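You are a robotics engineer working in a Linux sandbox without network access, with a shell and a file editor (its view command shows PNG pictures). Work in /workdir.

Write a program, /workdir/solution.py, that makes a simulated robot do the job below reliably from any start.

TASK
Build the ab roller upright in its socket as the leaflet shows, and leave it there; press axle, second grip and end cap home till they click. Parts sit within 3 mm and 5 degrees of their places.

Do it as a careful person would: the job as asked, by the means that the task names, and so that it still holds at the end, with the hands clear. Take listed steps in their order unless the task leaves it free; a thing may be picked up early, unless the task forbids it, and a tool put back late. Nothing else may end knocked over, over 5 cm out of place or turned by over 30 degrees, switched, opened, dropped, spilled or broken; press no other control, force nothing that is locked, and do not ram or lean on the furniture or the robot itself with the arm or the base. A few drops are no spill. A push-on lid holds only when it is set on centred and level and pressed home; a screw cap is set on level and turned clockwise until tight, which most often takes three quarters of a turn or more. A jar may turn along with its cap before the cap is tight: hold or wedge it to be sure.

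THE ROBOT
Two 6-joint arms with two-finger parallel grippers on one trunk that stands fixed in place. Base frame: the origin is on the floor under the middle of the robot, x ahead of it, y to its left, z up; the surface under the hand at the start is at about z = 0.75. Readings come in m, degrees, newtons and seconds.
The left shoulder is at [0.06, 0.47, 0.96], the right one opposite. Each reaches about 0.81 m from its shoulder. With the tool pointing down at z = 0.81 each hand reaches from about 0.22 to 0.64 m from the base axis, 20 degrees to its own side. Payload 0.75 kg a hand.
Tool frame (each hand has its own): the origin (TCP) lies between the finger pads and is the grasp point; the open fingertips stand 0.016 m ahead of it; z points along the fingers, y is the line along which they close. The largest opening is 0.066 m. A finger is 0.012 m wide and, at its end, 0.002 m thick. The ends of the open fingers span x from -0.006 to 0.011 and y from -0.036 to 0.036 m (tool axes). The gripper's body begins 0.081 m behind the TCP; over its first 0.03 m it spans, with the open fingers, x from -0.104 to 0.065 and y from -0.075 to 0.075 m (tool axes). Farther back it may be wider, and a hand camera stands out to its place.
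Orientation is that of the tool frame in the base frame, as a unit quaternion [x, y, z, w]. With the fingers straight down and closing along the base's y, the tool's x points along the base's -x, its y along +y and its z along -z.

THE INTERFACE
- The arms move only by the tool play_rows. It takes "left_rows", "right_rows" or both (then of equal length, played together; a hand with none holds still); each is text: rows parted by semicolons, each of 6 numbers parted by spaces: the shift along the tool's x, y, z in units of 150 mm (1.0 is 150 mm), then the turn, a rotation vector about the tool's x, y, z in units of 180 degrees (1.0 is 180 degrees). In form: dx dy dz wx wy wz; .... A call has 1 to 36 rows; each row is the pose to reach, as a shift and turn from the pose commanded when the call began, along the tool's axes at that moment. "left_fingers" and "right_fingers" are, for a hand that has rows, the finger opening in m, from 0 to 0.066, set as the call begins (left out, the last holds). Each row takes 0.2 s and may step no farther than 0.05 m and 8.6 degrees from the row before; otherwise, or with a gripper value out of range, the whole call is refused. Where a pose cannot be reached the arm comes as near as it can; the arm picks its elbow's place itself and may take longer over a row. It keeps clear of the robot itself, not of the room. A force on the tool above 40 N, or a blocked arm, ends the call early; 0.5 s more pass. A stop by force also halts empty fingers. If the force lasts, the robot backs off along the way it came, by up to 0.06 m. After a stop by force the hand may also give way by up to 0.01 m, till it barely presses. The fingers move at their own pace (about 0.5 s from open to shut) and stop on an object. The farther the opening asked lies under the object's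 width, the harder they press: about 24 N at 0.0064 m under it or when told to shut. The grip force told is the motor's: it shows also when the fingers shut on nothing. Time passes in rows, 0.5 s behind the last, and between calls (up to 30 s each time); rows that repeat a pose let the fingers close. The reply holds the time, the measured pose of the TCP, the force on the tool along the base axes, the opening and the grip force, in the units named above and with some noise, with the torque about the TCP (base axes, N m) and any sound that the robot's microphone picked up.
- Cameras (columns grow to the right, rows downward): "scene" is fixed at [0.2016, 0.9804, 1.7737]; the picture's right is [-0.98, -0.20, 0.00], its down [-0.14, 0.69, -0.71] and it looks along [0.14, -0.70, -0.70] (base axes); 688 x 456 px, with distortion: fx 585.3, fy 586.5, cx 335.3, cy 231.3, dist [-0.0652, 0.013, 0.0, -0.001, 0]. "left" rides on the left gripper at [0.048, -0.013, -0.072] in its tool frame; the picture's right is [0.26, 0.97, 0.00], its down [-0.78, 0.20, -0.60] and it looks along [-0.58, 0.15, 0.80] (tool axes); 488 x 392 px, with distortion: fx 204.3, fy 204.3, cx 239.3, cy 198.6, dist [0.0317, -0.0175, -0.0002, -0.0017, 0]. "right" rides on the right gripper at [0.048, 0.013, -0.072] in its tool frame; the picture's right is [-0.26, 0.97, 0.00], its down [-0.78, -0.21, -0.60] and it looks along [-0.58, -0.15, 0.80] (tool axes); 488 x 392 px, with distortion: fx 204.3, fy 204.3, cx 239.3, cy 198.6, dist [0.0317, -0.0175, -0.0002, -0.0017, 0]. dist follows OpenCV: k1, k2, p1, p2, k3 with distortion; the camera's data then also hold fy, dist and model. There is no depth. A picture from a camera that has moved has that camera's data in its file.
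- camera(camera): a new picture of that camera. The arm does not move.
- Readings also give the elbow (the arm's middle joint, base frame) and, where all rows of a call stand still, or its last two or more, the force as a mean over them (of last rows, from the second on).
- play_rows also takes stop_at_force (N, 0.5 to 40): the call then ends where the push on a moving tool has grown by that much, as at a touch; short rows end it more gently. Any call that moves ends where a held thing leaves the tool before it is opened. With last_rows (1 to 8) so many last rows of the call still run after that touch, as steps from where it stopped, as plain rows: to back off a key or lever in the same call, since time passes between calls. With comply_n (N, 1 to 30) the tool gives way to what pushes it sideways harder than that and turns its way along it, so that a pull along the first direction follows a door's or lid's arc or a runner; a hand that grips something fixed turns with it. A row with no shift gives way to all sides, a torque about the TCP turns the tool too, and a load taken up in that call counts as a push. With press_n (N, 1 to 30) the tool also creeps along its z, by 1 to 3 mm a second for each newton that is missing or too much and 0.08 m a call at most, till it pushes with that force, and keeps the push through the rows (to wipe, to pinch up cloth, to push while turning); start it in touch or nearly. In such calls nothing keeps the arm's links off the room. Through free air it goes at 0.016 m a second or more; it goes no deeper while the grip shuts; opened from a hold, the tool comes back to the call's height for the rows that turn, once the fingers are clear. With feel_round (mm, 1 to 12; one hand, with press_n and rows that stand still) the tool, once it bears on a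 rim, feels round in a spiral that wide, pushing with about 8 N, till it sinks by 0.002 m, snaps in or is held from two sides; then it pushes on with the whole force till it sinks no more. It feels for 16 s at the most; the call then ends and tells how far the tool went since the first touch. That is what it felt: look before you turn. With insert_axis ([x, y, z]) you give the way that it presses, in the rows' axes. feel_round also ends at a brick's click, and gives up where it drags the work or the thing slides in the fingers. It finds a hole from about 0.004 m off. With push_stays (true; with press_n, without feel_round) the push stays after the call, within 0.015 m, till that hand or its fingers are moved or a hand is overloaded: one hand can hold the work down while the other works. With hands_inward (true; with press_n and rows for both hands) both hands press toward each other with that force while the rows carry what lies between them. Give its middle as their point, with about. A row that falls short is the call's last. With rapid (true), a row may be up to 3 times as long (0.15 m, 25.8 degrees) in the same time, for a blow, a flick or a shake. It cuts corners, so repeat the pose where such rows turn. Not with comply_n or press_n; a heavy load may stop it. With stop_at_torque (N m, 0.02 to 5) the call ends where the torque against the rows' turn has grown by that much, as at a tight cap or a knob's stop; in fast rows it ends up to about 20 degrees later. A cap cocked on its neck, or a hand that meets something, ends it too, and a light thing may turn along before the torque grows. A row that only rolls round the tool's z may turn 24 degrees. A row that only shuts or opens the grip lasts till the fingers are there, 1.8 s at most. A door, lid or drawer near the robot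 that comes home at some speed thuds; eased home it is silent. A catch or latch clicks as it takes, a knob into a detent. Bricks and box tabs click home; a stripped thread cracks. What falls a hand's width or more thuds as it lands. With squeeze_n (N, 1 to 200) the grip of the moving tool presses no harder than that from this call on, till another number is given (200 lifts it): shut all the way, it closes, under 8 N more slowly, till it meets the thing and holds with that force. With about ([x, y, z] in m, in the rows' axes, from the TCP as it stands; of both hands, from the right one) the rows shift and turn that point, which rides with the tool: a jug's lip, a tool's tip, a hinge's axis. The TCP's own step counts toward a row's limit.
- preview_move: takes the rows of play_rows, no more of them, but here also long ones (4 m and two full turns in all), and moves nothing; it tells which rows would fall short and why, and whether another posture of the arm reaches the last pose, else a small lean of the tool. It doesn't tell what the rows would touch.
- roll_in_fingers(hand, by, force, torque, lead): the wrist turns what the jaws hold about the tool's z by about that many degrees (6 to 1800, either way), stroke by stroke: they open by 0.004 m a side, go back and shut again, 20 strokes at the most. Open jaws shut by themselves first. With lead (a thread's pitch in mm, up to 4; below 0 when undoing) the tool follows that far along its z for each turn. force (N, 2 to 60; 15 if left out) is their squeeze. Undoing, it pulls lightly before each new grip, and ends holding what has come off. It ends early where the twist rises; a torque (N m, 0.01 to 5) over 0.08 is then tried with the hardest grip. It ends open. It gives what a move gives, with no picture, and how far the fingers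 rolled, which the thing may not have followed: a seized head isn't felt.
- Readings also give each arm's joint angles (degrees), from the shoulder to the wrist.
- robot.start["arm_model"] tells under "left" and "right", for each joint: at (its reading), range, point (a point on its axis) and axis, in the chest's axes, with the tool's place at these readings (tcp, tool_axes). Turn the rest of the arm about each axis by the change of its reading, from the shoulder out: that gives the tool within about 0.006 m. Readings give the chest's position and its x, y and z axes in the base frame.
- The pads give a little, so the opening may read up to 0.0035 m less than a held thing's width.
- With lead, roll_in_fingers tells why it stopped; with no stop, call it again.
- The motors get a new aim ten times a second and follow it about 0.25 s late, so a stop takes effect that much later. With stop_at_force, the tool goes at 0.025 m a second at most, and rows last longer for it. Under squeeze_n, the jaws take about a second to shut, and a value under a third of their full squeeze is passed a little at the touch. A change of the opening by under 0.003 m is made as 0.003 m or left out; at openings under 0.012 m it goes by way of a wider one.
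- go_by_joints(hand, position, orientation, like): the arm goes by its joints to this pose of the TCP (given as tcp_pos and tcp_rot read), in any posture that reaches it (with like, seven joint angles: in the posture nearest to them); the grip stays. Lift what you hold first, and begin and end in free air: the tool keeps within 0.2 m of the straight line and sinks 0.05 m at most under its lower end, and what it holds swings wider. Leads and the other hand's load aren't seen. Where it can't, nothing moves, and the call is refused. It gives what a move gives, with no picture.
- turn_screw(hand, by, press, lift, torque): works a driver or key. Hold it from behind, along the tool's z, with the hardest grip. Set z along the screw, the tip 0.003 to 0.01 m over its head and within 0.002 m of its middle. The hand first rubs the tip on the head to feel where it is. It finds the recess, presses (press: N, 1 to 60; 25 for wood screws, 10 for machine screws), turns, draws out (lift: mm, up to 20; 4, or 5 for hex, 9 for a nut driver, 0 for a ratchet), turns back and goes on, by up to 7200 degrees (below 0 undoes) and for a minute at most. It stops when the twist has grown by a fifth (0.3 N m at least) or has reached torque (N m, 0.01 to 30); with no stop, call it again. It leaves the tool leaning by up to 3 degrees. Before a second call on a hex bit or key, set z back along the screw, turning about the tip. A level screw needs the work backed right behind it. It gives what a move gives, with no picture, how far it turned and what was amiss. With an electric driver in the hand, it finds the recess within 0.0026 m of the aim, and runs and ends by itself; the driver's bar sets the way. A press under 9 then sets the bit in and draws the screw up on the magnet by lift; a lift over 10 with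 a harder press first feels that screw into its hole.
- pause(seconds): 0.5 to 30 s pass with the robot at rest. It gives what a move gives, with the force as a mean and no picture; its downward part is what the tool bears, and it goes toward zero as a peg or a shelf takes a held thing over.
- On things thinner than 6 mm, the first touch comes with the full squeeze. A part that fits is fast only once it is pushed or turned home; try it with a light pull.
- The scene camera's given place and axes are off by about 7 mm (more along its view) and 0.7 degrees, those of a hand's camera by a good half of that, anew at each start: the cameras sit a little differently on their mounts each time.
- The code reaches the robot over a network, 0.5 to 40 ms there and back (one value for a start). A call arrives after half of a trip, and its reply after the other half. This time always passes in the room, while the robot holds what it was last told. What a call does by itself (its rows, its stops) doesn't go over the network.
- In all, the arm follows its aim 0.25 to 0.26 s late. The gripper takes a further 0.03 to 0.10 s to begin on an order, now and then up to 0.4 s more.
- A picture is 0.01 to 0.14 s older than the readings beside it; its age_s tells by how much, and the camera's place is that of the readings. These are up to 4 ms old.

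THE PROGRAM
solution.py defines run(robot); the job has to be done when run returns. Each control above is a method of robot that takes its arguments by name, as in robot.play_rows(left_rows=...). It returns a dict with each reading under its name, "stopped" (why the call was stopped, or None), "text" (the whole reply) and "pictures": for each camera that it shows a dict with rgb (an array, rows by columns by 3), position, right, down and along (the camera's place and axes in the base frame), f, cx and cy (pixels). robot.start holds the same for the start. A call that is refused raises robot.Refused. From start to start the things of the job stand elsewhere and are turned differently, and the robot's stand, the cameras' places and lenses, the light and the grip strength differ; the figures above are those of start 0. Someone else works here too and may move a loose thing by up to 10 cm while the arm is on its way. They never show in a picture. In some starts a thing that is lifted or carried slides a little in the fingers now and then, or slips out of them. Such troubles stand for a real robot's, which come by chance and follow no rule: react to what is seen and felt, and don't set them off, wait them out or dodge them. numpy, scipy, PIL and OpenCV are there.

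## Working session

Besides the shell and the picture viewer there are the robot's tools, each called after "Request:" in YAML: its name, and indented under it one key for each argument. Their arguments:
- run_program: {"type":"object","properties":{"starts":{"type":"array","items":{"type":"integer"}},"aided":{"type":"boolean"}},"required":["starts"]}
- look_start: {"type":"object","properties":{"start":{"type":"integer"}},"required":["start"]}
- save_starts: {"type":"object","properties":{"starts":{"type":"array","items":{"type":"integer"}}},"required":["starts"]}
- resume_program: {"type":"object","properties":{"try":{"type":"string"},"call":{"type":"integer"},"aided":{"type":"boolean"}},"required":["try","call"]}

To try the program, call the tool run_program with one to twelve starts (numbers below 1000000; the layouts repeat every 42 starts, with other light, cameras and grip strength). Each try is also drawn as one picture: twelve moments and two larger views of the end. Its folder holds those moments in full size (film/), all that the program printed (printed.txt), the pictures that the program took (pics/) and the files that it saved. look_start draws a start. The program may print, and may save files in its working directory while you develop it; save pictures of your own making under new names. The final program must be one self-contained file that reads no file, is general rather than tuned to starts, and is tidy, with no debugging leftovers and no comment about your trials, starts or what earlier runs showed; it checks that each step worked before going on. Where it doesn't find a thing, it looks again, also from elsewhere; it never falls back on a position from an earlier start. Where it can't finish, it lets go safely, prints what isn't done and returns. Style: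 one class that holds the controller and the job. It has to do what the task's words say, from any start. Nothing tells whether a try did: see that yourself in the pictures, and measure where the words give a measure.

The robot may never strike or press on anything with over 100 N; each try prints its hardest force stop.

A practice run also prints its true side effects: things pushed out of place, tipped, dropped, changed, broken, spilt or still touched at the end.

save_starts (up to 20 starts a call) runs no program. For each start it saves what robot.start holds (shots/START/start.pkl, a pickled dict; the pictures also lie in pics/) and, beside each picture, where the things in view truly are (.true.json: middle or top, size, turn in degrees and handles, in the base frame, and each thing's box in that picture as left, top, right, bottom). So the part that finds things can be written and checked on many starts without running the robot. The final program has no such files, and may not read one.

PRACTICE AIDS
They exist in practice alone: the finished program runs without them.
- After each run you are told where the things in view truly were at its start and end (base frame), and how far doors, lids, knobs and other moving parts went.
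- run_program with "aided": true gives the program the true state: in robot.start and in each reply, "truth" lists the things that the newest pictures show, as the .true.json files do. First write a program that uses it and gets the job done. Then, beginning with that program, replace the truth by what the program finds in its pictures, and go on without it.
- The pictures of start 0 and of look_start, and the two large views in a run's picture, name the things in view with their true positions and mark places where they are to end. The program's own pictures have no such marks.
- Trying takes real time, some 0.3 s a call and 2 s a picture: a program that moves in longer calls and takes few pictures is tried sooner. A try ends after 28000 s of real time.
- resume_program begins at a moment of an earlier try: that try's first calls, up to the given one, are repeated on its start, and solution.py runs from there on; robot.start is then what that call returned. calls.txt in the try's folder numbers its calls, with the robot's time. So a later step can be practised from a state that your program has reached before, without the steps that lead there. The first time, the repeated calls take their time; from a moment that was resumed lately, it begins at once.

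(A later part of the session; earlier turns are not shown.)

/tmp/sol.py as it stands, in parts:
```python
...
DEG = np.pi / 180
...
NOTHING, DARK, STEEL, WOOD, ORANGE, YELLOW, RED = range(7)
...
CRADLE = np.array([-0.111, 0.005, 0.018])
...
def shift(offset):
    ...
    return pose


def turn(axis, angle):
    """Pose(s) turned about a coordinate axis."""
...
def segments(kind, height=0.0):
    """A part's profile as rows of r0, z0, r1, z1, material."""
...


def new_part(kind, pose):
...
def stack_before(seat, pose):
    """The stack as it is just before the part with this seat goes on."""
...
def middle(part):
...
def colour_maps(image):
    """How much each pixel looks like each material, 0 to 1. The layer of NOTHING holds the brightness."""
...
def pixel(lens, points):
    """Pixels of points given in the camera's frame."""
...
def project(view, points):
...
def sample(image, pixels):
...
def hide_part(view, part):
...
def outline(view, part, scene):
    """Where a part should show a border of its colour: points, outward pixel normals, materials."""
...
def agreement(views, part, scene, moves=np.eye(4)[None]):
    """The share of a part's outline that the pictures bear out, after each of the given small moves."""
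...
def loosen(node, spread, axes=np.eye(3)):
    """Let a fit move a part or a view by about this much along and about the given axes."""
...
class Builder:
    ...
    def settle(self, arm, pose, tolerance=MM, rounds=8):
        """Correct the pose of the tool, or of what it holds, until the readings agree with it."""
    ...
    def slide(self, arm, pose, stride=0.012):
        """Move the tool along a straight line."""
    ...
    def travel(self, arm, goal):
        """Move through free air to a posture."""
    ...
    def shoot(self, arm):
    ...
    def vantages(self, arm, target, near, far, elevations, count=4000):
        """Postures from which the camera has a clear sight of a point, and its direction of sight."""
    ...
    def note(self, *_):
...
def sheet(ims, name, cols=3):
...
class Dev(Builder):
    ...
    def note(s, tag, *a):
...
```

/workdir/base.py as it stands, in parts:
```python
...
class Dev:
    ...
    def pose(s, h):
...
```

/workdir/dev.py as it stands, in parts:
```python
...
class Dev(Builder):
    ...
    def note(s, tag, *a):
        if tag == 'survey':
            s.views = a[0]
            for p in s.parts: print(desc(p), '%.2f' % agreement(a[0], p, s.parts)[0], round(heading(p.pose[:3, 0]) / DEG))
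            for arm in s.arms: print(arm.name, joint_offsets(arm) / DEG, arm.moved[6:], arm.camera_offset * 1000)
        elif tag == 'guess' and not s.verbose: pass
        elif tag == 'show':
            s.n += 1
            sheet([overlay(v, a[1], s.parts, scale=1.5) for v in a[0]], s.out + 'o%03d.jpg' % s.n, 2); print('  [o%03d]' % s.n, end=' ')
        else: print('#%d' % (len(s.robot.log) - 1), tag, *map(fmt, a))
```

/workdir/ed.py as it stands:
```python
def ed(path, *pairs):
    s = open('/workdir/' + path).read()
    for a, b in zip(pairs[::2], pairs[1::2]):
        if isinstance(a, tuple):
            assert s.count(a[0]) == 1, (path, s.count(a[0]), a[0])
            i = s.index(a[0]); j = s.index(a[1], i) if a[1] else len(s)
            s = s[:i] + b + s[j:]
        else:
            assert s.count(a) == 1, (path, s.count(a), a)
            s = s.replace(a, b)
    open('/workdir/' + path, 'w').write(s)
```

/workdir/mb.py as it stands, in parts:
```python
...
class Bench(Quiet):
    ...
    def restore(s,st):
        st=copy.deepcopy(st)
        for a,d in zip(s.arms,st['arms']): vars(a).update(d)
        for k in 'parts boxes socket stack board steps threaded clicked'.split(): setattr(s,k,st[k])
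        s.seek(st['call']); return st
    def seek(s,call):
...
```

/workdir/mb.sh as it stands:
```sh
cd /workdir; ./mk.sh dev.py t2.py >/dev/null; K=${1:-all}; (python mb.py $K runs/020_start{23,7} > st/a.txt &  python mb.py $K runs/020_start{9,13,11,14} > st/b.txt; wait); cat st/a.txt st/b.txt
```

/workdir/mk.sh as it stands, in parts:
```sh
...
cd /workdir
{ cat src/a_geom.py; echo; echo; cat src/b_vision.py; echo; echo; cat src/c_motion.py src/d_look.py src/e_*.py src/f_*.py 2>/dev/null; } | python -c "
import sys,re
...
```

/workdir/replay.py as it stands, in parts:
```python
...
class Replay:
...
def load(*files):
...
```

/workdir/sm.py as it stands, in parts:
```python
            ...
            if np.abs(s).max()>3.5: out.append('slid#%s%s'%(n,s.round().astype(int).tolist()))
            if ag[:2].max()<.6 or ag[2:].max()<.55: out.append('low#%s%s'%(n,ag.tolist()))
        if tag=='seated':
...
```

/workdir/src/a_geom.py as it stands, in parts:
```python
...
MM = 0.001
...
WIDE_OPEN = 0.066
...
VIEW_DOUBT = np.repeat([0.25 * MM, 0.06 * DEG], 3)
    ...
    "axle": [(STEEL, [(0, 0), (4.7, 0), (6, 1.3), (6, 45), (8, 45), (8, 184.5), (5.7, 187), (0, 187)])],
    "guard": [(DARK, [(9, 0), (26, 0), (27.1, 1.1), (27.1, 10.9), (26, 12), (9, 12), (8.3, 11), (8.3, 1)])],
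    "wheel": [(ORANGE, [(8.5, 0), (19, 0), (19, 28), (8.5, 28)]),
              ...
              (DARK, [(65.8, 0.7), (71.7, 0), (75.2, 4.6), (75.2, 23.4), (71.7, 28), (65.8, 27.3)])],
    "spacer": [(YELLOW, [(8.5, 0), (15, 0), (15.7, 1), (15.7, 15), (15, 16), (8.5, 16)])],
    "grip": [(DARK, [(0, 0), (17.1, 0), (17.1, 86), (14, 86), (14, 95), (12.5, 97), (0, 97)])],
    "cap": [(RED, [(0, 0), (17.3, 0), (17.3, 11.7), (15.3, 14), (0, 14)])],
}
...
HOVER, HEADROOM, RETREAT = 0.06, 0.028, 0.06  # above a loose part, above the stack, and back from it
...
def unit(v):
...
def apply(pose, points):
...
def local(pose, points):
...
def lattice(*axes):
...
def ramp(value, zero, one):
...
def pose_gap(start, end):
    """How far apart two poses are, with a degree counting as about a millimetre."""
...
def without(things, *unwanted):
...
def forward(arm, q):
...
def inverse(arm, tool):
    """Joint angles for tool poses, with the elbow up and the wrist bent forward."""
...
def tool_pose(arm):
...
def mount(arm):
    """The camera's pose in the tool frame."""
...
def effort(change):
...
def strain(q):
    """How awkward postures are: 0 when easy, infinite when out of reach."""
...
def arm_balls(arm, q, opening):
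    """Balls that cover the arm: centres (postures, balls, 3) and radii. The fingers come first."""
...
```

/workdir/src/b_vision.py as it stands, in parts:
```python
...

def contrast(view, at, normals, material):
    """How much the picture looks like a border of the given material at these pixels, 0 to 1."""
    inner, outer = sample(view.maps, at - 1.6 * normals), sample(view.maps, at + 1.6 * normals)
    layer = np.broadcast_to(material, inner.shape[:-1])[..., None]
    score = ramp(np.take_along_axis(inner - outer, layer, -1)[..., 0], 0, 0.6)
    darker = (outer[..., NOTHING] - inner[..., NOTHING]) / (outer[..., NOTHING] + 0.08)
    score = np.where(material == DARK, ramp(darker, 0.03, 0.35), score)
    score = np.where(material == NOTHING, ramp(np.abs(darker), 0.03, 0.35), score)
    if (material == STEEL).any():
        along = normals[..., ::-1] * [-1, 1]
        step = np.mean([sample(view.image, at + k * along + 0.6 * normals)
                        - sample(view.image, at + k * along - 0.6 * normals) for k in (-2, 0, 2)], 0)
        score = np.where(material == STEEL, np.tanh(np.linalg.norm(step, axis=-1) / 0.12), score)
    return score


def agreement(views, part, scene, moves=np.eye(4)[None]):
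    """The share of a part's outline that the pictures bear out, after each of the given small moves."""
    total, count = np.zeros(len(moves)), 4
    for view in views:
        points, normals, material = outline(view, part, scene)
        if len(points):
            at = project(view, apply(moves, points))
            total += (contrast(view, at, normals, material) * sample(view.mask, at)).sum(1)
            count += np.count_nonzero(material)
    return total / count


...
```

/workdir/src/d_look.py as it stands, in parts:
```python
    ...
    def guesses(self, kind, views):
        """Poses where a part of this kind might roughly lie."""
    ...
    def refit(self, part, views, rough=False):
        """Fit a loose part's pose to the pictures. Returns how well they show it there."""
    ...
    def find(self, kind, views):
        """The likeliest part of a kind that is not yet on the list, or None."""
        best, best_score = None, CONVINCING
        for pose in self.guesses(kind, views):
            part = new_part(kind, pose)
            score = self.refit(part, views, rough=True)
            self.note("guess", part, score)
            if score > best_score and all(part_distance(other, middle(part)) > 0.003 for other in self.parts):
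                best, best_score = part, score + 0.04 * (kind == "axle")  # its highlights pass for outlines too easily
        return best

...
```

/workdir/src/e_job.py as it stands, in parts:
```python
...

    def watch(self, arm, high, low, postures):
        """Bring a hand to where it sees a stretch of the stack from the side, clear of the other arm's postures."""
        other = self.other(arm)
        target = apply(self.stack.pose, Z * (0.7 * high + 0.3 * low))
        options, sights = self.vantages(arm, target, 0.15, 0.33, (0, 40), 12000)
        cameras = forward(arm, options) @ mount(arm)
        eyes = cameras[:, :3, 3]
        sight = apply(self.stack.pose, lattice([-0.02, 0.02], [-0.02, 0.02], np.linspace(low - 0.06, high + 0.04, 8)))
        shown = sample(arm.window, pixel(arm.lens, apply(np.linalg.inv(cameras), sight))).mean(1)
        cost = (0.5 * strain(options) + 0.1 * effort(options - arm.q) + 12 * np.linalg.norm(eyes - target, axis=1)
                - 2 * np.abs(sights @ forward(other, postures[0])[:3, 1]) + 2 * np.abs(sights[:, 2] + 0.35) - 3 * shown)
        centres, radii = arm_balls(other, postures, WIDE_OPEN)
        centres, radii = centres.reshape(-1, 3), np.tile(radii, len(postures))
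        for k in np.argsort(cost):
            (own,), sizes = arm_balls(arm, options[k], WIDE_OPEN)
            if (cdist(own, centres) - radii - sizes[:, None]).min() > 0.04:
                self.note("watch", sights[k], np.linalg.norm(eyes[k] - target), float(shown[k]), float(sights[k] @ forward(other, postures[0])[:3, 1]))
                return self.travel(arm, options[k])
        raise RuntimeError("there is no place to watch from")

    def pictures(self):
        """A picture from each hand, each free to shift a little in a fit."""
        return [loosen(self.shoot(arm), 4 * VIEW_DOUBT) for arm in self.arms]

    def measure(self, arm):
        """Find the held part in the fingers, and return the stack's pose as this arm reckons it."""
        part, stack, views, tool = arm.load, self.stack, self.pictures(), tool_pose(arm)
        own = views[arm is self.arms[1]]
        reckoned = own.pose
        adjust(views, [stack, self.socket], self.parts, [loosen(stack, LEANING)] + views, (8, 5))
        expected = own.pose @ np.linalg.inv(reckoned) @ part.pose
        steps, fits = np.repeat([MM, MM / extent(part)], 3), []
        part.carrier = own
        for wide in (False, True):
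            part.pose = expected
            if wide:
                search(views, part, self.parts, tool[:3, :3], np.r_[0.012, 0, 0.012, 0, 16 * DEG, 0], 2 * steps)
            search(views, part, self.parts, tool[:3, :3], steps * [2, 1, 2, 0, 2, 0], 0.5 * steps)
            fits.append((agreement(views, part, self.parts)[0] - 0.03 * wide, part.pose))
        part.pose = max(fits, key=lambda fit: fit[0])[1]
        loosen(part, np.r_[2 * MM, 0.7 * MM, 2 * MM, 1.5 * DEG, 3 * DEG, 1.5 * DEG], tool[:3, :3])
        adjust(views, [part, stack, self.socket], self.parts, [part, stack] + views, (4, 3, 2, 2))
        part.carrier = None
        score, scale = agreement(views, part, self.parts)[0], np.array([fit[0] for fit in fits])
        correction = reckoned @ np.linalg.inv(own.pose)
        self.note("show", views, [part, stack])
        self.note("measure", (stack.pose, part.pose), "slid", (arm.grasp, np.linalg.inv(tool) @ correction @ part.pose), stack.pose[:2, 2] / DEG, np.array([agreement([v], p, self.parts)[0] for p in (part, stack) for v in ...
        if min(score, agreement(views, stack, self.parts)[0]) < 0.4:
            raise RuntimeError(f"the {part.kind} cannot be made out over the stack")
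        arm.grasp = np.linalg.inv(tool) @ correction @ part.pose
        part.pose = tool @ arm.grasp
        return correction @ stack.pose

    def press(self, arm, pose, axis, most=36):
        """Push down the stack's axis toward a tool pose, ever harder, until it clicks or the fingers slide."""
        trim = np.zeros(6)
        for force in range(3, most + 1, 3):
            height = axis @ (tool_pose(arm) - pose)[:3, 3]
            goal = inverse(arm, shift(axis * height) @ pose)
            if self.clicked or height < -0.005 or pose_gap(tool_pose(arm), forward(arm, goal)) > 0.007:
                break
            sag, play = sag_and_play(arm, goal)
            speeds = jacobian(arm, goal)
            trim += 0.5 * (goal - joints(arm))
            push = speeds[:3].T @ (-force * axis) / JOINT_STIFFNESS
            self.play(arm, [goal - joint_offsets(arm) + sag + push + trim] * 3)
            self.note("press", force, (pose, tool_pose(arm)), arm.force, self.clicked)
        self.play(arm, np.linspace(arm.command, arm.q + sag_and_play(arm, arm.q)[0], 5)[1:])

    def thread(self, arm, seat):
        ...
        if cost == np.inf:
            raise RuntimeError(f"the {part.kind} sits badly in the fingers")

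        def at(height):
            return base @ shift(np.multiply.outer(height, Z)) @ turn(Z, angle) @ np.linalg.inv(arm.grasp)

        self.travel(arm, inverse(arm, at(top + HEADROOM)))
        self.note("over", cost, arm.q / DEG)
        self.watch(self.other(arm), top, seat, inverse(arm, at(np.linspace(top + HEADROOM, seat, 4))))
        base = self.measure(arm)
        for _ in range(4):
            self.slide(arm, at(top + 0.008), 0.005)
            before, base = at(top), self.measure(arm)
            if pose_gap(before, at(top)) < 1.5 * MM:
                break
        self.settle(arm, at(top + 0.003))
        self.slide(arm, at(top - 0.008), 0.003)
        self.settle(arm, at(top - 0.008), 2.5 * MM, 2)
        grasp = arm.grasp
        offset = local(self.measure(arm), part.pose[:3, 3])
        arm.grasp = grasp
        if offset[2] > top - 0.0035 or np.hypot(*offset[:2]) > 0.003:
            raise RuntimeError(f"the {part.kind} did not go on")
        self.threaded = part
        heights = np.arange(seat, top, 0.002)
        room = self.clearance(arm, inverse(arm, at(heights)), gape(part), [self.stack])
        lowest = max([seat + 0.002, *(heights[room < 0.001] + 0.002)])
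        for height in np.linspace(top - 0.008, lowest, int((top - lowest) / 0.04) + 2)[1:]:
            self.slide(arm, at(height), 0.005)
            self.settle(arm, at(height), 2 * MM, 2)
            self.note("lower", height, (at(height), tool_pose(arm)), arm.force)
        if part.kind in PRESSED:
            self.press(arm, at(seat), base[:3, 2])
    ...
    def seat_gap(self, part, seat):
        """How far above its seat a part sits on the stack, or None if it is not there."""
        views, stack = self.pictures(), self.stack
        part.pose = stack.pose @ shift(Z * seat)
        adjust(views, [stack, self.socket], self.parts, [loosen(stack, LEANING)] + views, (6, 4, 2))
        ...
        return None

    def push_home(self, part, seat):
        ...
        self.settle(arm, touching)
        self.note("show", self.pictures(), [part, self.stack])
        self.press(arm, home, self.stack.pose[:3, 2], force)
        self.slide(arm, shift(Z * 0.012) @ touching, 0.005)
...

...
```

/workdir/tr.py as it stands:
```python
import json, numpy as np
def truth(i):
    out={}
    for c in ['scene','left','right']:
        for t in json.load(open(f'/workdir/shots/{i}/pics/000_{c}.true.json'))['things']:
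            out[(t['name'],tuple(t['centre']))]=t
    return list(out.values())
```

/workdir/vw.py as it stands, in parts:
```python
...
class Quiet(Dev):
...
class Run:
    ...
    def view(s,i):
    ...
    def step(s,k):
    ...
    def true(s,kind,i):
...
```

View /workdir/v/a.jpg

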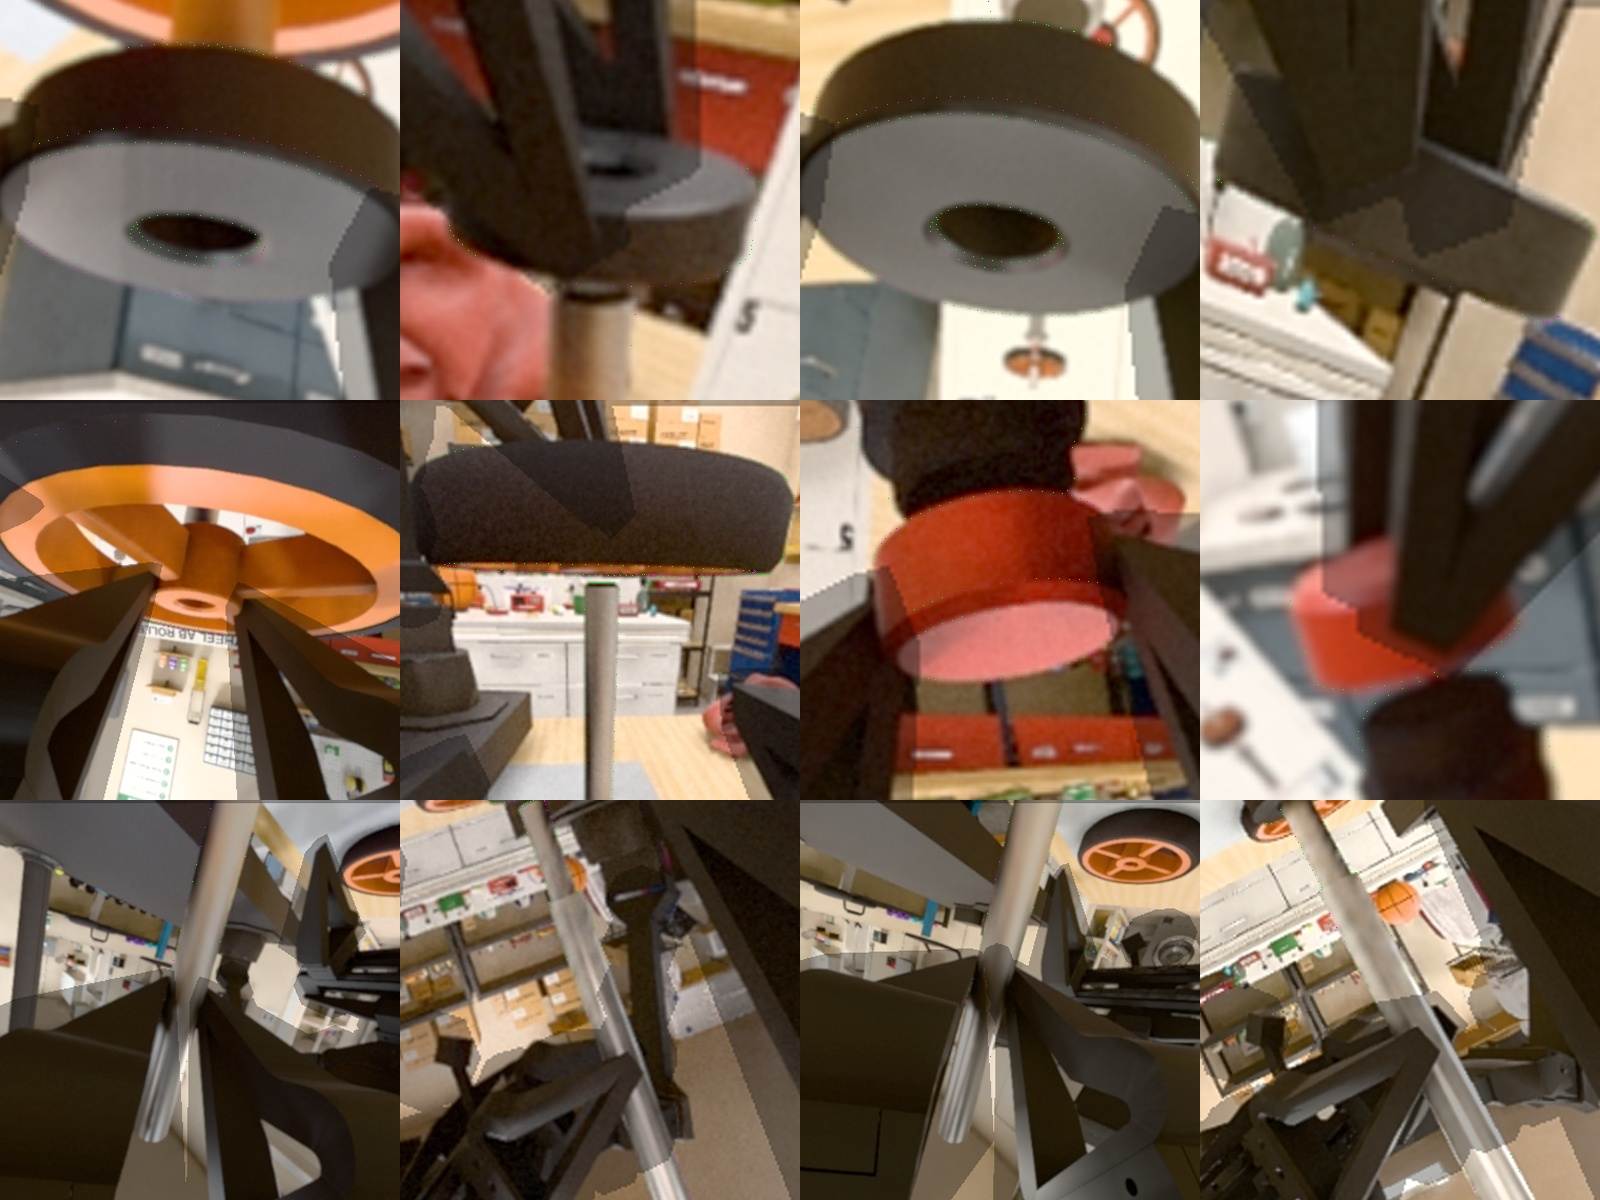

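```bash
cd /workdir && python - <<'E'
from ed import ed
ed('src/a_geom.py',
'[(9, 0), (26, 0), (27.1, 1.1), (27.1, 10.9), (26, 12), (9, 12), (8.3, 11), (8.3, 1)]','[(9.8, 0), (26.1, 0), (27, 0.9), (27, 11.1), (26.1, 12), (9.8, 12), (8.3, 10.5), (8.3, 1.5)]',
'[(8.5, 0), (15, 0), (15.7, 1), (15.7, 15), (15, 16), (8.5, 16)]','[(9.8, 0), (15.5, 0), (15.5, 16), (9.8, 16), (8.3, 14.5), (8.3, 1.5)]',
'[(0, 0), (17.3, 0), (17.3, 11.7), (15.3, 14), (0, 14)]','[(0, 0), (17.1, 0), (17.1, 12.1), (15.2, 14), (0, 14)]')
ed('src/e_job.py',
('    def watch(self','    def pictures(self)'),
'''    def watch(self, arm, high, low, postures, crosswise=False):
        """Bring a hand to where it sees a stretch of the stack from the side, clear of the other arm's postures.

        It looks along the line on which the other's fingers close, or else across its own present line of sight.
        """
        other = self.other(arm)
        target = apply(self.stack.pose, Z * (0.7 * high + 0.3 * low))
        facing = (4 * unit(np.cross(Z, target - (tool_pose(arm) @ mount(arm))[:3, 3])) if crosswise
                  else 2 * forward(other, postures[0])[:3, 1])
        options, sights = self.vantages(arm, target, 0.15, 0.33, (0, 40), 12000)
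        cameras = forward(arm, options) @ mount(arm)
        eyes = cameras[:, :3, 3]
        sight = apply(self.stack.pose, lattice([-0.02, 0.02], [-0.02, 0.02], np.linspace(low - 0.06, high + 0.04, 8)))
        shown = sample(arm.window, pixel(arm.lens, apply(np.linalg.inv(cameras), sight))).mean(1)
        centres, radii = arm_balls(other, postures, WIDE_OPEN)
        passage = np.min([(cdist(target + u * (eyes - target), centres[0]) - radii).min(1) for u in (0.3, 0.5, 0.7)], 0)
        cost = (0.5 * strain(options) + 0.1 * effort(options - arm.q) + 12 * np.linalg.norm(eyes - target, axis=1)
                - np.abs(sights @ facing) + 2 * np.abs(sights[:, 2] + 0.35) - 3 * shown + 3 * ramp(passage, 0.02, 0))
        centres, radii = centres.reshape(-1, 3), np.tile(radii, len(postures))
        for k in np.argsort(cost):
            (own,), sizes = arm_balls(arm, options[k], WIDE_OPEN)
            if (cdist(own, centres) - radii - sizes[:, None]).min() > 0.04:
                self.note("watch", sights[k], np.linalg.norm(eyes[k] - target), float(shown[k]), float(sights[k] @ unit(facing)))
                return self.travel(arm, options[k])
        raise RuntimeError("there is no place to watch from")

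''',
'''    def measure(self, arm):
        """Find the held part in the fingers, and return the stack's pose as this arm reckons it."""
        part, stack, views, tool = arm.load, self.stack, self.pictures(), tool_pose(arm)
''','''    def measure(self, arm, earlier=()):
        """Find the held part in the fingers, and return the stack's pose as this arm reckons it."""
        part, stack, views, tool = arm.load, self.stack, self.pictures(self.arms) + list(earlier), tool_pose(arm)
''',
'''    def pictures(self):
        """A picture from each hand, each free to shift a little in a fit."""
        return [loosen(self.shoot(arm), 4 * VIEW_DOUBT) for arm in self.arms]''',
'''    def pictures(self, arms):
        """A picture from each of these hands, each free to shift a little in a fit."""
        return [loosen(self.shoot(arm), 4 * VIEW_DOUBT) for arm in arms]''',
'views, stack = self.pictures(), self.stack','views, stack = self.pictures(self.arms), self.stack',
'''        self.note("show", self.pictures(), [part, self.stack])
''','',
('        self.watch(self.other(arm), top, seat, inverse(arm, at(np.linspace','        self.threaded = part\n'),
'''        watcher, postures = self.other(arm), inverse(arm, at(np.linspace(top + HEADROOM, seat, 4)))
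        self.watch(watcher, top, seat, postures)
        base = self.measure(arm)
        for _ in range(4):
            self.slide(arm, at(top + 0.008), 0.005)
            earlier = self.pictures([watcher])
            self.watch(watcher, top, seat, postures, crosswise=True)
            before, base = at(top), self.measure(arm, earlier)
            if pose_gap(before, at(top)) < 0.005:
                self.settle(arm, at(top + 0.003))
                self.slide(arm, at(top - 0.008), 0.003)
                self.settle(arm, at(top - 0.008), 2.5 * MM, 2)
                if self.went_on(arm):
                    break
        else:
            raise RuntimeError(f"the {part.kind} did not go on")
''',
'''    def press(self, arm''','''    def went_on(self, arm):
        """Whether the held part has entered the top of the stack."""
        grasp = arm.grasp
        offset = local(self.measure(arm), arm.load.pose[:3, 3])
        arm.grasp = grasp
        return offset[2] < self.stack.length - 0.0035 and np.hypot(*offset[:2]) < 0.004

    def press(self, arm''')
ed('src/e_job.py','''        score, scale = agreement(views, part, self.parts)[0], np.array([fit[0] for fit in fits])
''','','*without(views, own))]), scale)','*without(views, own))]), "%.2f" % (fits[1][0] - fits[0][0]))',
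'if min(score, agreement(views, stack, self.parts)[0]) < 0.4:','if min(agreement(views, thing, self.parts)[0] for thing in (part, stack)) < 0.4:')
ed('sm.py',"if ag[:2].max()<.6 or ag[2:].max()<.55","if ag.reshape(2,-1).max(1).min()<.55")
E
./mb.sh spacer,guard,cap;  awk '/#72 pick/,/#134 pick/' runs/020_start7/dev.txt | grep -E '#|axle' | cut -c1-200; python lg.py runs/020_start7 axle | head -20
```

```text
020_start23 291 guard [-1.1  0.5  0.6  0.4] lat [1.2 1.8 1.2 1.3] z [0.7 0.7 0.7] tilt [0.3 0.3 0.3]
n 32 plain: median lat 0.87 bad 0; perturbed: bad 1 of 96
020_start9 184 guard [ 0.5  2.  -0.4 -0.5] lat [2. 2. 2. 2.] z [-0.4 -0.4 -0.4] tilt [-0.5 -0.5 -0.5]
020_start9 334 spacer [ 0.1  0.6 -0.3  2.4] lat [0.6 0.7 0.7 0.6] z [-0.3 -0.3 -0.3] tilt [2.4 2.5 2.5]
020_start13 264 spacer [ 0.5  0.6 -1.5  3.2] lat [0.8 0.8 0.8 0.9] z [-1.5 -1.5 -1.5] tilt [3.2 3.2 3.2]
020_start13 274 spacer [ 1.2  0.7 -2.   3.8] lat [1.4 1.4 1.5 1.5] z [-2. -2. -2.] tilt [3.8 3.8 3.8]
n 33 plain: median lat 0.76 bad 3; perturbed: bad 10 of 99
#72 pick axle [251.7  69.8 781.9] ax [  1.8 -88.2  -0.1] right 0.4696 70 [ 65.75  42.92  80.71  17.37  40.7  -37.15]
  [o001] #76 hover axle [251.6  69.7 781.1] ax [  1.7 -88.3  -0. ] 0.5025 [-0.18 -0.02 -0.79 -0.02 -0.   -0.09]
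  [o002] #78 hover axle [251.3  69.8 781.1] ax [  1.7 -88.3   0. ] 0.6356 [-0.51 -0.01 -0.73 -0.08 -0.   -0.1 ]
#81 shut 0.015 [ 0.13  0.58 -0.02  0.    0.08  0.05]
#83 trouble the right arm stopped short: stopped in row 6 (right hand): the held thing left the tool; the commanded pose is now the measured one
axle [243.6  62.9 772.2] ax [  1.5 -88.5  -0.1] 0.65 91
#108 pick axle [243.6  62.9 772.2] ax [  1.5 -88.5  -0.1] right 1.024 70 [ 64.15  43.37  80.8   24.42  44.16 -41.64]
Mishap: the axle lies the other way round.
#111 trouble the axle lies the other way round
axle [245.9  68.  780.3] ax [  1.9 -88.1  -0. ] 0.55 92
#134 pick axle [245.9  68.  780.3] ax [  1.9 -88.1  -0. ] right 0.562 70 [ 64.22  44.17  79.04  24.07  45.16 -41.43]
82 play_rows 281.4 stopped in row 6 (right hand): the held thing left the tool; the commanded pose is now the measured one ['stopped in row 6 (right hand): the held thing left the tool; the commanded pose is now the measured one']
170 play_rows 468.9 None ['heard: snap']
444 play_rows 975.1 None ['heard: snap']
491 play_rows 1054.5 None ['heard: snap']
0 start [([0.253, 0.07, 0.78], -178.0, 90)]
81 play_rows [([0.253, 0.071, 0.78], -179.0, 90)]
82 play_rows [([0.251, 0.069, 0.78], -178.0, 90)]
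144 play_rows [([0.25, 0.069, 0.78], -178.0, 90)]
145 play_rows [([0.246, 0.068, 0.839], -176.0, 90)]
146 play_rows [([0.358, 0.017, 0.998], -16.0, 26)]
147 play_rows [([0.366, 0.067, 0.983], -3.0, 0)]
151 play_rows [([0.363, 0.065, 0.961], -3.0, 1)]
154 play_rows [([0.364, 0.067, 0.963], -3.0, 1)]
157 play_rows [([0.365, 0.068, 0.964], -3.0, 1)]
158 play_rows [([0.364, 0.068, 0.96], -3.0, 1)]
159 play_rows [([0.364, 0.068, 0.948], -3.0, 1)]
162 play_rows [([0.364, 0.068, 0.93], -7.0, 1)]
163 play_rows [([0.364, 0.068, 0.928], -6.0, 1)]
164 play_rows [([0.364, 0.067, 0.927], -6.0, 1)]
165 play_rows [([0.364, 0.068, 0.914], -6.0, 1)]
```

```bash
cd /workdir && python - <<'E'
from ed import ed
ed('mb.py',"        s.seek(st['call']); return st","""        for p in s.parts:
            if p is s.stack: p.profile=stack_before(s.steps[0][1],p.pose).profile
            else: p.profile=segments(p.kind)
        s.seek(st['call']); return st""")
E
cat > axd.py <<'E'
"""collect axle views with reference poses -> st/axle.pkl"""
from vw import *
D=[]
for path in sys.argv[2:]:
    r=Replay(os.path.abspath(path)); V=[]
    sh=Quiet.shoot
    def shoot(s,a): V.append(sh(s,a)); return V[-1]
    Quiet.shoot=shoot
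    try: R=Run(path)
    except (RuntimeError,End) as e: print(path,e); continue
    finally: Quiet.shoot=sh
    b=R.b; R.step(0); t=R.true('axle',0)[0]; ref=b.board@shift(CRADLE)@turn(Z,-np.pi/2)@turn(Y,np.pi/2)@shift(-t.pivot); ref[:3,3]+=middle(t)-apply(ref,t.pivot)
    groups=[(V,ref)]
    if path.endswith('020_start7'): groups+=[(R.views(84,134),R.true('axle',100)[0].pose)]
    for views,ref in groups:
        t.pose=ref; views=[v for v in views if len(outline(v,t,b.parts)[0])>10]
        for v in views: hide_part(v,b.stack); v.image=(v.image*255).round().astype(np.uint8); v.maps=None; v.mask=v.mask.astype(np.uint8)
        D.append((path,views,ref,b.parts,b.board,b.boxes)); print(path,len(views))
pickle.dump(D,open(sys.argv[1],'wb'))
E
python axd.py st/axle1.pkl runs/020_start{7,9,10,11,13,14} & python axd.py st/axle2.pkl runs/020_start21 runs/019_start{1,4,8,12} runs/018_start16; wait; ./mb.sh spacer
```

```text
runs/020_start7 20
runs/020_start7 11
runs/020_start9 23
runs/020_start10 22
runs/020_start11 21
runs/020_start13 22
runs/020_start14 22
runs/020_start21 22
runs/019_start1 21
runs/019_start4 23
runs/019_start8 23
runs/019_start12 23
runs/018_start16 21
020_start23 485 spacer [ 0.6 -1.7 -0.1  0.7] lat [1.8 1.9 1.9 1.8] z [-0.1 -0.1 -0.1] tilt [0.7 0.7 0.7]
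020_start23 488 spacer [ 0.2 -1.8 -0.2 -0.3] lat [1.8 1.9 1.9 2. ] z [-0.2 -0.2 -0.3] tilt [-0.2 -0.1 -0.1]
020_start7 288 spacer [ 1.8 -0.3 -0.2 -0.6] lat [1.8 1.9 1.9 1.9] z [-0.2 -0.2 -0.2] tilt [-0.7 -0.6 -0.6]
020_start7 291 spacer [ 1.9  0.4 -0.  -0.7] lat [1.9 1.9 1.8 1.8] z [-0. -0. -0.] tilt [-0.7 -0.7 -0.8]
n 7 plain: median lat 1.80 bad 3; perturbed: bad 12 of 21
n 7 plain: median lat 0.47 bad 0; perturbed: bad 0 of 21
```

```bash
cd /workdir && cat > axb.py <<'E'
from vw import *
import vw
def data():
    for f in ('st/axle1.pkl','st/axle2.pkl'):
        for path,views,ref,parts,board,boxes in pickle.load(open(f,'rb')):
            for v in views: v.image=v.image.astype(np.float32)/255; v.maps=colour_maps(v.image); v.mask=v.mask.astype(np.float32)
            yield path,views,ref,parts,board,boxes
            for v in views: v.image=v.maps=None
if __name__=='__main__':
    ims=[]
    for path,views,ref,parts,*_ in data():
        t=new_part('axle',ref)
        for v in sorted(views,key=lambda v:-len(outline(v,t,parts)[0]))[0:9:3]:
            eye=v.pose[:3,3]; ax=ref[:3,2]; side=unit(np.cross(ax,middle(t)-eye))
            P=middle(t)+np.arange(-.025,.025,.0005)[:,None,None]*side+np.arange(-.115,.115,.0005)[None,:,None]*ax
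            ims.append((sample(v.image,project(v,P))[...,::-1]*255).astype(np.uint8))
    sheet(ims,'v/a.jpg',3)
E
python axb.py
```

```text
(no output)
```

View /workdir/v/a.jpg

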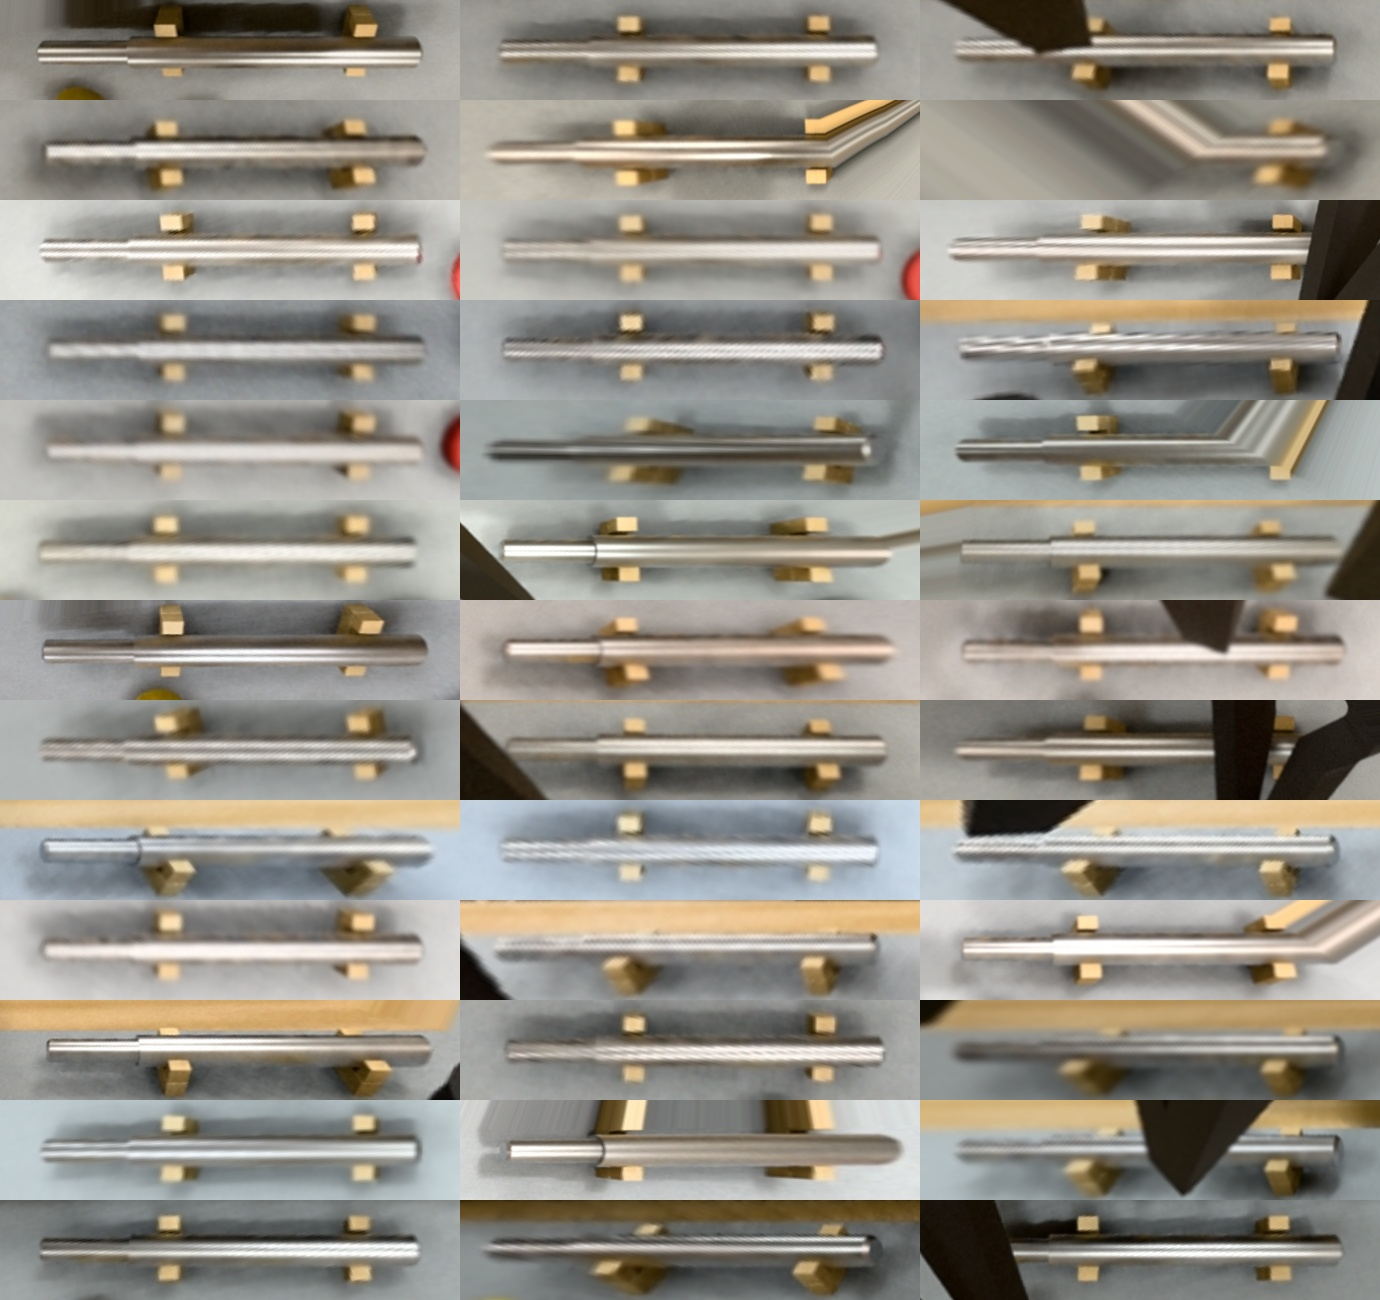

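```bash
cd /workdir && cat > axc.py <<'E'
from axb import *
K=[-3,-1.5,0,2,3.5]
def steps(v,at,n):
    al=n[...,::-1]*[-1,1]
    return np.array([np.linalg.norm(np.mean([sample(v.image,at+j*al+(k+.6)*n)-sample(v.image,at+j*al+(k-.6)*n) for j in (-2,0,2)],0),axis=-1) for k in K])
def variants(s):
    t=np.tanh(s/.12); u=np.tanh(s/.07)
    return [t[2],t[2]*(1-t[3]),u[2]*(1-t[3]),u[2]*(1-.8*np.maximum(t[3],t[4])),s[2]/(s[2]+s[3]+s[4]+.04)*1.6,s[2]/(s[2]+2*s[3]+.04)*1.6,(s[2]+.5*s[1])/(s[2]+.5*s[1]+2*s[3]+s[4]+.06)*1.5,u[2]*(1-.6*t[4])]
lat=lattice(np.arange(-9,9.1,1.)*MM,np.arange(-9,9.1,1.5)*MM,[0]); ax=np.outer(np.arange(-15,16)*MM,Z)
R=[]
for path,views,ref,parts,*_ in data():
    views=views[::2]; S=[]
    t=new_part('axle',ref); g['search'](views,t,parts,ref[:3,:3],np.r_[MM,MM,2*MM,.5*DEG,0,0],np.r_[.5*MM,.5*MM,MM,.5*DEG,1,1]); ref=t.pose
    M=np.vstack([lat,ax]); moves=shift(M@ref[:3,:3].T)
    for pose in (ref,ref@shift(Z*.187)@turn(X,np.pi)):
        t=new_part('axle',pose); tot=0; cnt=0
        for v in views:
            p,n,m=outline(v,t,parts); k=m==STEEL; p,n=p[k],n[k]
            if not len(p): continue
            at=project(v,apply(moves,p)); tot=tot+(np.array(variants(steps(v,at,n)))*sample(v.mask,at)).sum(-1); cnt+=len(p)
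        S.append(tot/cnt)
    d=np.linalg.norm(M,axis=1)/MM; true=S[0][:,d<1.6].max(1); isl=np.arange(len(M))<len(lat)
    R.append([true,1-S[0][:,(d>2.9)&isl].max(1)/true,1-S[0][:,(d>4)&~isl].max(1)/true,1-S[1].max(1)/true])
R=np.array(R)
for k,n in enumerate(['true','lateral margin','axial margin','flip margin']): print(n,'mean',R[:,k].mean(0),'min',R[:,k].min(0))
E
time python axc.py
```

```text
true mean [0.59 0.44 0.56 0.55 0.75 0.76 0.73 0.64] min [0.53 0.39 0.49 0.51 0.69 0.68 0.66 0.6 ]
lateral margin mean [0.09 0.23 0.2  0.18 0.17 0.18 0.12 0.12] min [-0.    0.14  0.1   0.08  0.08  0.12  0.02  0.05]
axial margin mean [0.15 0.2  0.18 0.18 0.17 0.17 0.13 0.16] min [0.11 0.16 0.14 0.13 0.14 0.14 0.09 0.11]
flip margin mean [0.1  0.24 0.22 0.2  0.18 0.19 0.14 0.14] min [0.02 0.13 0.12 0.12 0.09 0.11 0.09 0.07]
real	0m5.680s
user	0m5.635s
sys	0m0.248s
```

```bash
cd /workdir && python - <<'E'
from ed import ed
ed('src/b_vision.py',
('    if (material == STEEL).any():','def agreement('),
'''    steel = material == STEEL  # any edge may be its border, but highlights have more streaks beyond them
    border, beyond = (sharpness(view, at[..., steel, :] + k * normals[steel], normals[steel]) for k in (0, 2))
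    score[..., steel] = np.minimum(1, 1.4 * border * (1 - beyond))
    return score


''',
'''def contrast(view''','''def sharpness(view, at, normals):
    """How strong an edge runs through these pixels, 0 to 1."""
    along = normals[:, ::-1] * [-1, 1]
    step = sum(sample(view.image, at + k * along + 0.6 * normals)
               - sample(view.image, at + k * along - 0.6 * normals) for k in (-2, 0, 2))
    return np.tanh(np.linalg.norm(step, axis=-1) / 0.36)


def contrast(view''')
ed('src/d_look.py','''score + 0.04 * (kind == "axle")  # its highlights pass for outlines too easily''','score')
E
cat > axf.py <<'E'
from axb import *
import time
r=Replay(os.path.abspath('runs/020_start7')); b=r.b=Quiet(r)
for path,views,ref,parts,board,boxes in data():
    b.parts,b.board,b.boxes=parts,board,boxes; views=views[:8] if len(views)<12 else views[::2]; t=new_part('axle',ref); out=[]; t0=time.time()
    for pose in b.guesses('axle',views):
        p=new_part('axle',pose); s=b.refit(p,views,True); d=np.linalg.norm(middle(t)-middle(p))*1000
        out.append('%s%.0f/%.2f'%('+' if p.pose[:3,2]@t.pose[:3,2]>0 else '-',d,s))
    print(path[5:],*out,'%.0fs'%(time.time()-t0))
E
./mb.sh axle; python axf.py
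```

```text
020_start23 240 axle [ 0.9  0.2 -1.4 -1.2] lat [0.9 3.5 1.  2.4] z [7.8 1.9 6. ] tilt [-1.3 -1.4 -0.7]
020_start23 243 axle [-0.6 -2.4 -3.2  0.3] lat [2.5 2.5 1.6 1.4] z [-3.1 -1.1 -0.5] tilt [ 0.3  0.1 -0. ]
020_start23 253 axle [-0.6 -0.8 -0.3  0.4] lat [1.  0.4 0.3 1. ] z [ 6.4  5.1 -0.3] tilt [1.1 1.1 0.4]
020_start7 148 axle [-0.   1.9  0.2  0.6] lat [1.9 1.9 1.9 2.5] z [0.2 0.2 7.4] tilt [0.6 0.6 2.3]
020_start7 151 axle [-0.1  1.8 -1.5  0.7] lat [1.8 1.8 1.8 1.8] z [-1.5 -1.6  1.6] tilt [0.7 0.7 0.7]
020_start7 159 axle [ 0.3  1.  -0.2 -0.8] lat [1.  1.  0.8 0.8] z [-0.2  3.6  3.6] tilt [-0.8 -1.  -0.9]
n 9 plain: median lat 1.01 bad 3; perturbed: bad 12 of 27
020_start9 102 axle [ 0.   1.5 -0.3  0.3] lat [1.5 1.3 1.5 1.4] z [ 6.5 -0.3 -0.3] tilt [0.3 0.3 0.3]
020_start9 105 axle [ 0.7  1.7 -0.7  0.3] lat [1.9 1.7 1.7 1.7] z [6.3 6.7 6.7] tilt [0.2 0.2 0.2]
020_start9 116 axle [ 0.2 -0.7 -0.4 -0.4] lat [0.7 0.5 0.4 0.3] z [6.4 4.2 8.3] tilt [-0.4 -0.4 -0.4]
020_start13 87 axle [1.4 1.4 0.3 0.3] lat [1.9 2.  2.  2. ] z [0.3 0.3 0.3] tilt [0.3 0.3 0.3]
020_start11 499 axle [-0.8  1.  -1.4  0.6] lat [1.3 1.1 1.2 1.3] z [ 4.5 -1.4 -1.4] tilt [0.9 0.7 0.6]
020_start11 502 axle [-2.2 -0.2 -2.3  1.7] lat [2.2 2.3 2.1 5.1] z [-2.2  0.6 -1.7] tilt [1.7 2.2 3.7]
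020_start11 508 axle [-2.8 -0.3 -0.7  2.6] lat [2.8 2.6 2.7 2.9] z [ 0.7  3.3 -0.5] tilt [3.2 2.9 2.7]
020_start14 97 axle [-0.3 -0.5 -2.6  0.1] lat [0.5 0.5 0.5 0.5] z [-0.6  2.1 -2.2] tilt [0.1 0.1 0.1]
n 12 plain: median lat 1.33 bad 5; perturbed: bad 17 of 36
020_start7 +1/0.55 -1/0.48 -10/0.33 +9/0.40 -38/0.28 +36/0.28 -34/0.29 +37/0.33 -68/0.29 +68/0.30 -75/0.25 +70/0.23 20s
020_start7 +1/0.61 -1/0.46 -14/0.39 +6/0.42 -41/0.33 +41/0.28 -27/0.35 +30/0.34 -640/0.33 +630/0.33 -356/0.23 +367/0.29 10s
020_start9 +2/0.59 -2/0.46 -10/0.38 +10/0.41 -38/0.34 +37/0.33 -34/0.35 +33/0.39 -67/0.33 +69/0.26 -71/0.33 +71/0.33 22s
020_start10 +1/0.58 -1/0.48 -12/0.42 +14/0.42 -37/0.35 +33/0.35 -39/0.39 +38/0.38 -71/0.39 +71/0.38 -326/0.36 +326/0.37 21s
020_start11 +0/0.54 -1/0.48 -671/0.40 +674/0.39 -715/0.53 +714/0.38 -10/0.34 +13/0.36 -744/0.56 +745/0.39 -642/0.28 +635/0.30 9s
020_start13 +2/0.56 -3/0.46 -12/0.35 +11/0.36 -41/0.31 +45/0.34 -36/0.35 +26/0.32 -74/0.27 +77/0.29 -69/0.31 +67/0.28 22s
020_start14 +1/0.61 -1/0.49 -7/0.40 +13/0.34 -38/0.33 +38/0.27 -35/0.29 +36/0.29 -77/0.28 +77/0.29 -73/0.28 +66/0.22 23s
020_start21 +2/0.64 -3/0.41 -10/0.33 +11/0.35 -660/0.36 +641/0.42 -45/0.30 +45/0.27 -618/0.35 +609/0.28 -35/0.27 +32/0.29 14s
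019_start1 +0/0.69 -0/0.52 -7/0.39 +4/0.44 -34/0.34 +33/0.33 -42/0.30 +38/0.30 -61/0.29 +60/0.33 -71/0.27 +72/0.25 20s
019_start4 +1/0.63 -1/0.52 -5/0.38 +5/0.44 -42/0.29 +36/0.32 -39/0.27 +38/0.31 -763/0.48 +761/0.48 -798/0.35 +807/0.29 16s
019_start8 +2/0.64 -1/0.46 -11/0.35 +5/0.41 -36/0.29 +31/0.29 -39/0.30 +38/0.30 -72/0.25 +70/0.28 -72/0.23 +71/0.21 22s
019_start12 +1/0.62 -0/0.46 -796/0.50 +790/0.48 -758/0.61 +757/0.51 -728/0.48 +729/0.38 -831/0.50 +830/0.43 -689/0.29 +690/0.29 7s
018_start16 +1/0.62 -1/0.46 -11/0.37 +6/0.47 -676/0.45 +680/0.42 -33/0.37 +39/0.35 -35/0.32 +34/0.37 -617/0.44 +614/0.42 13s
```

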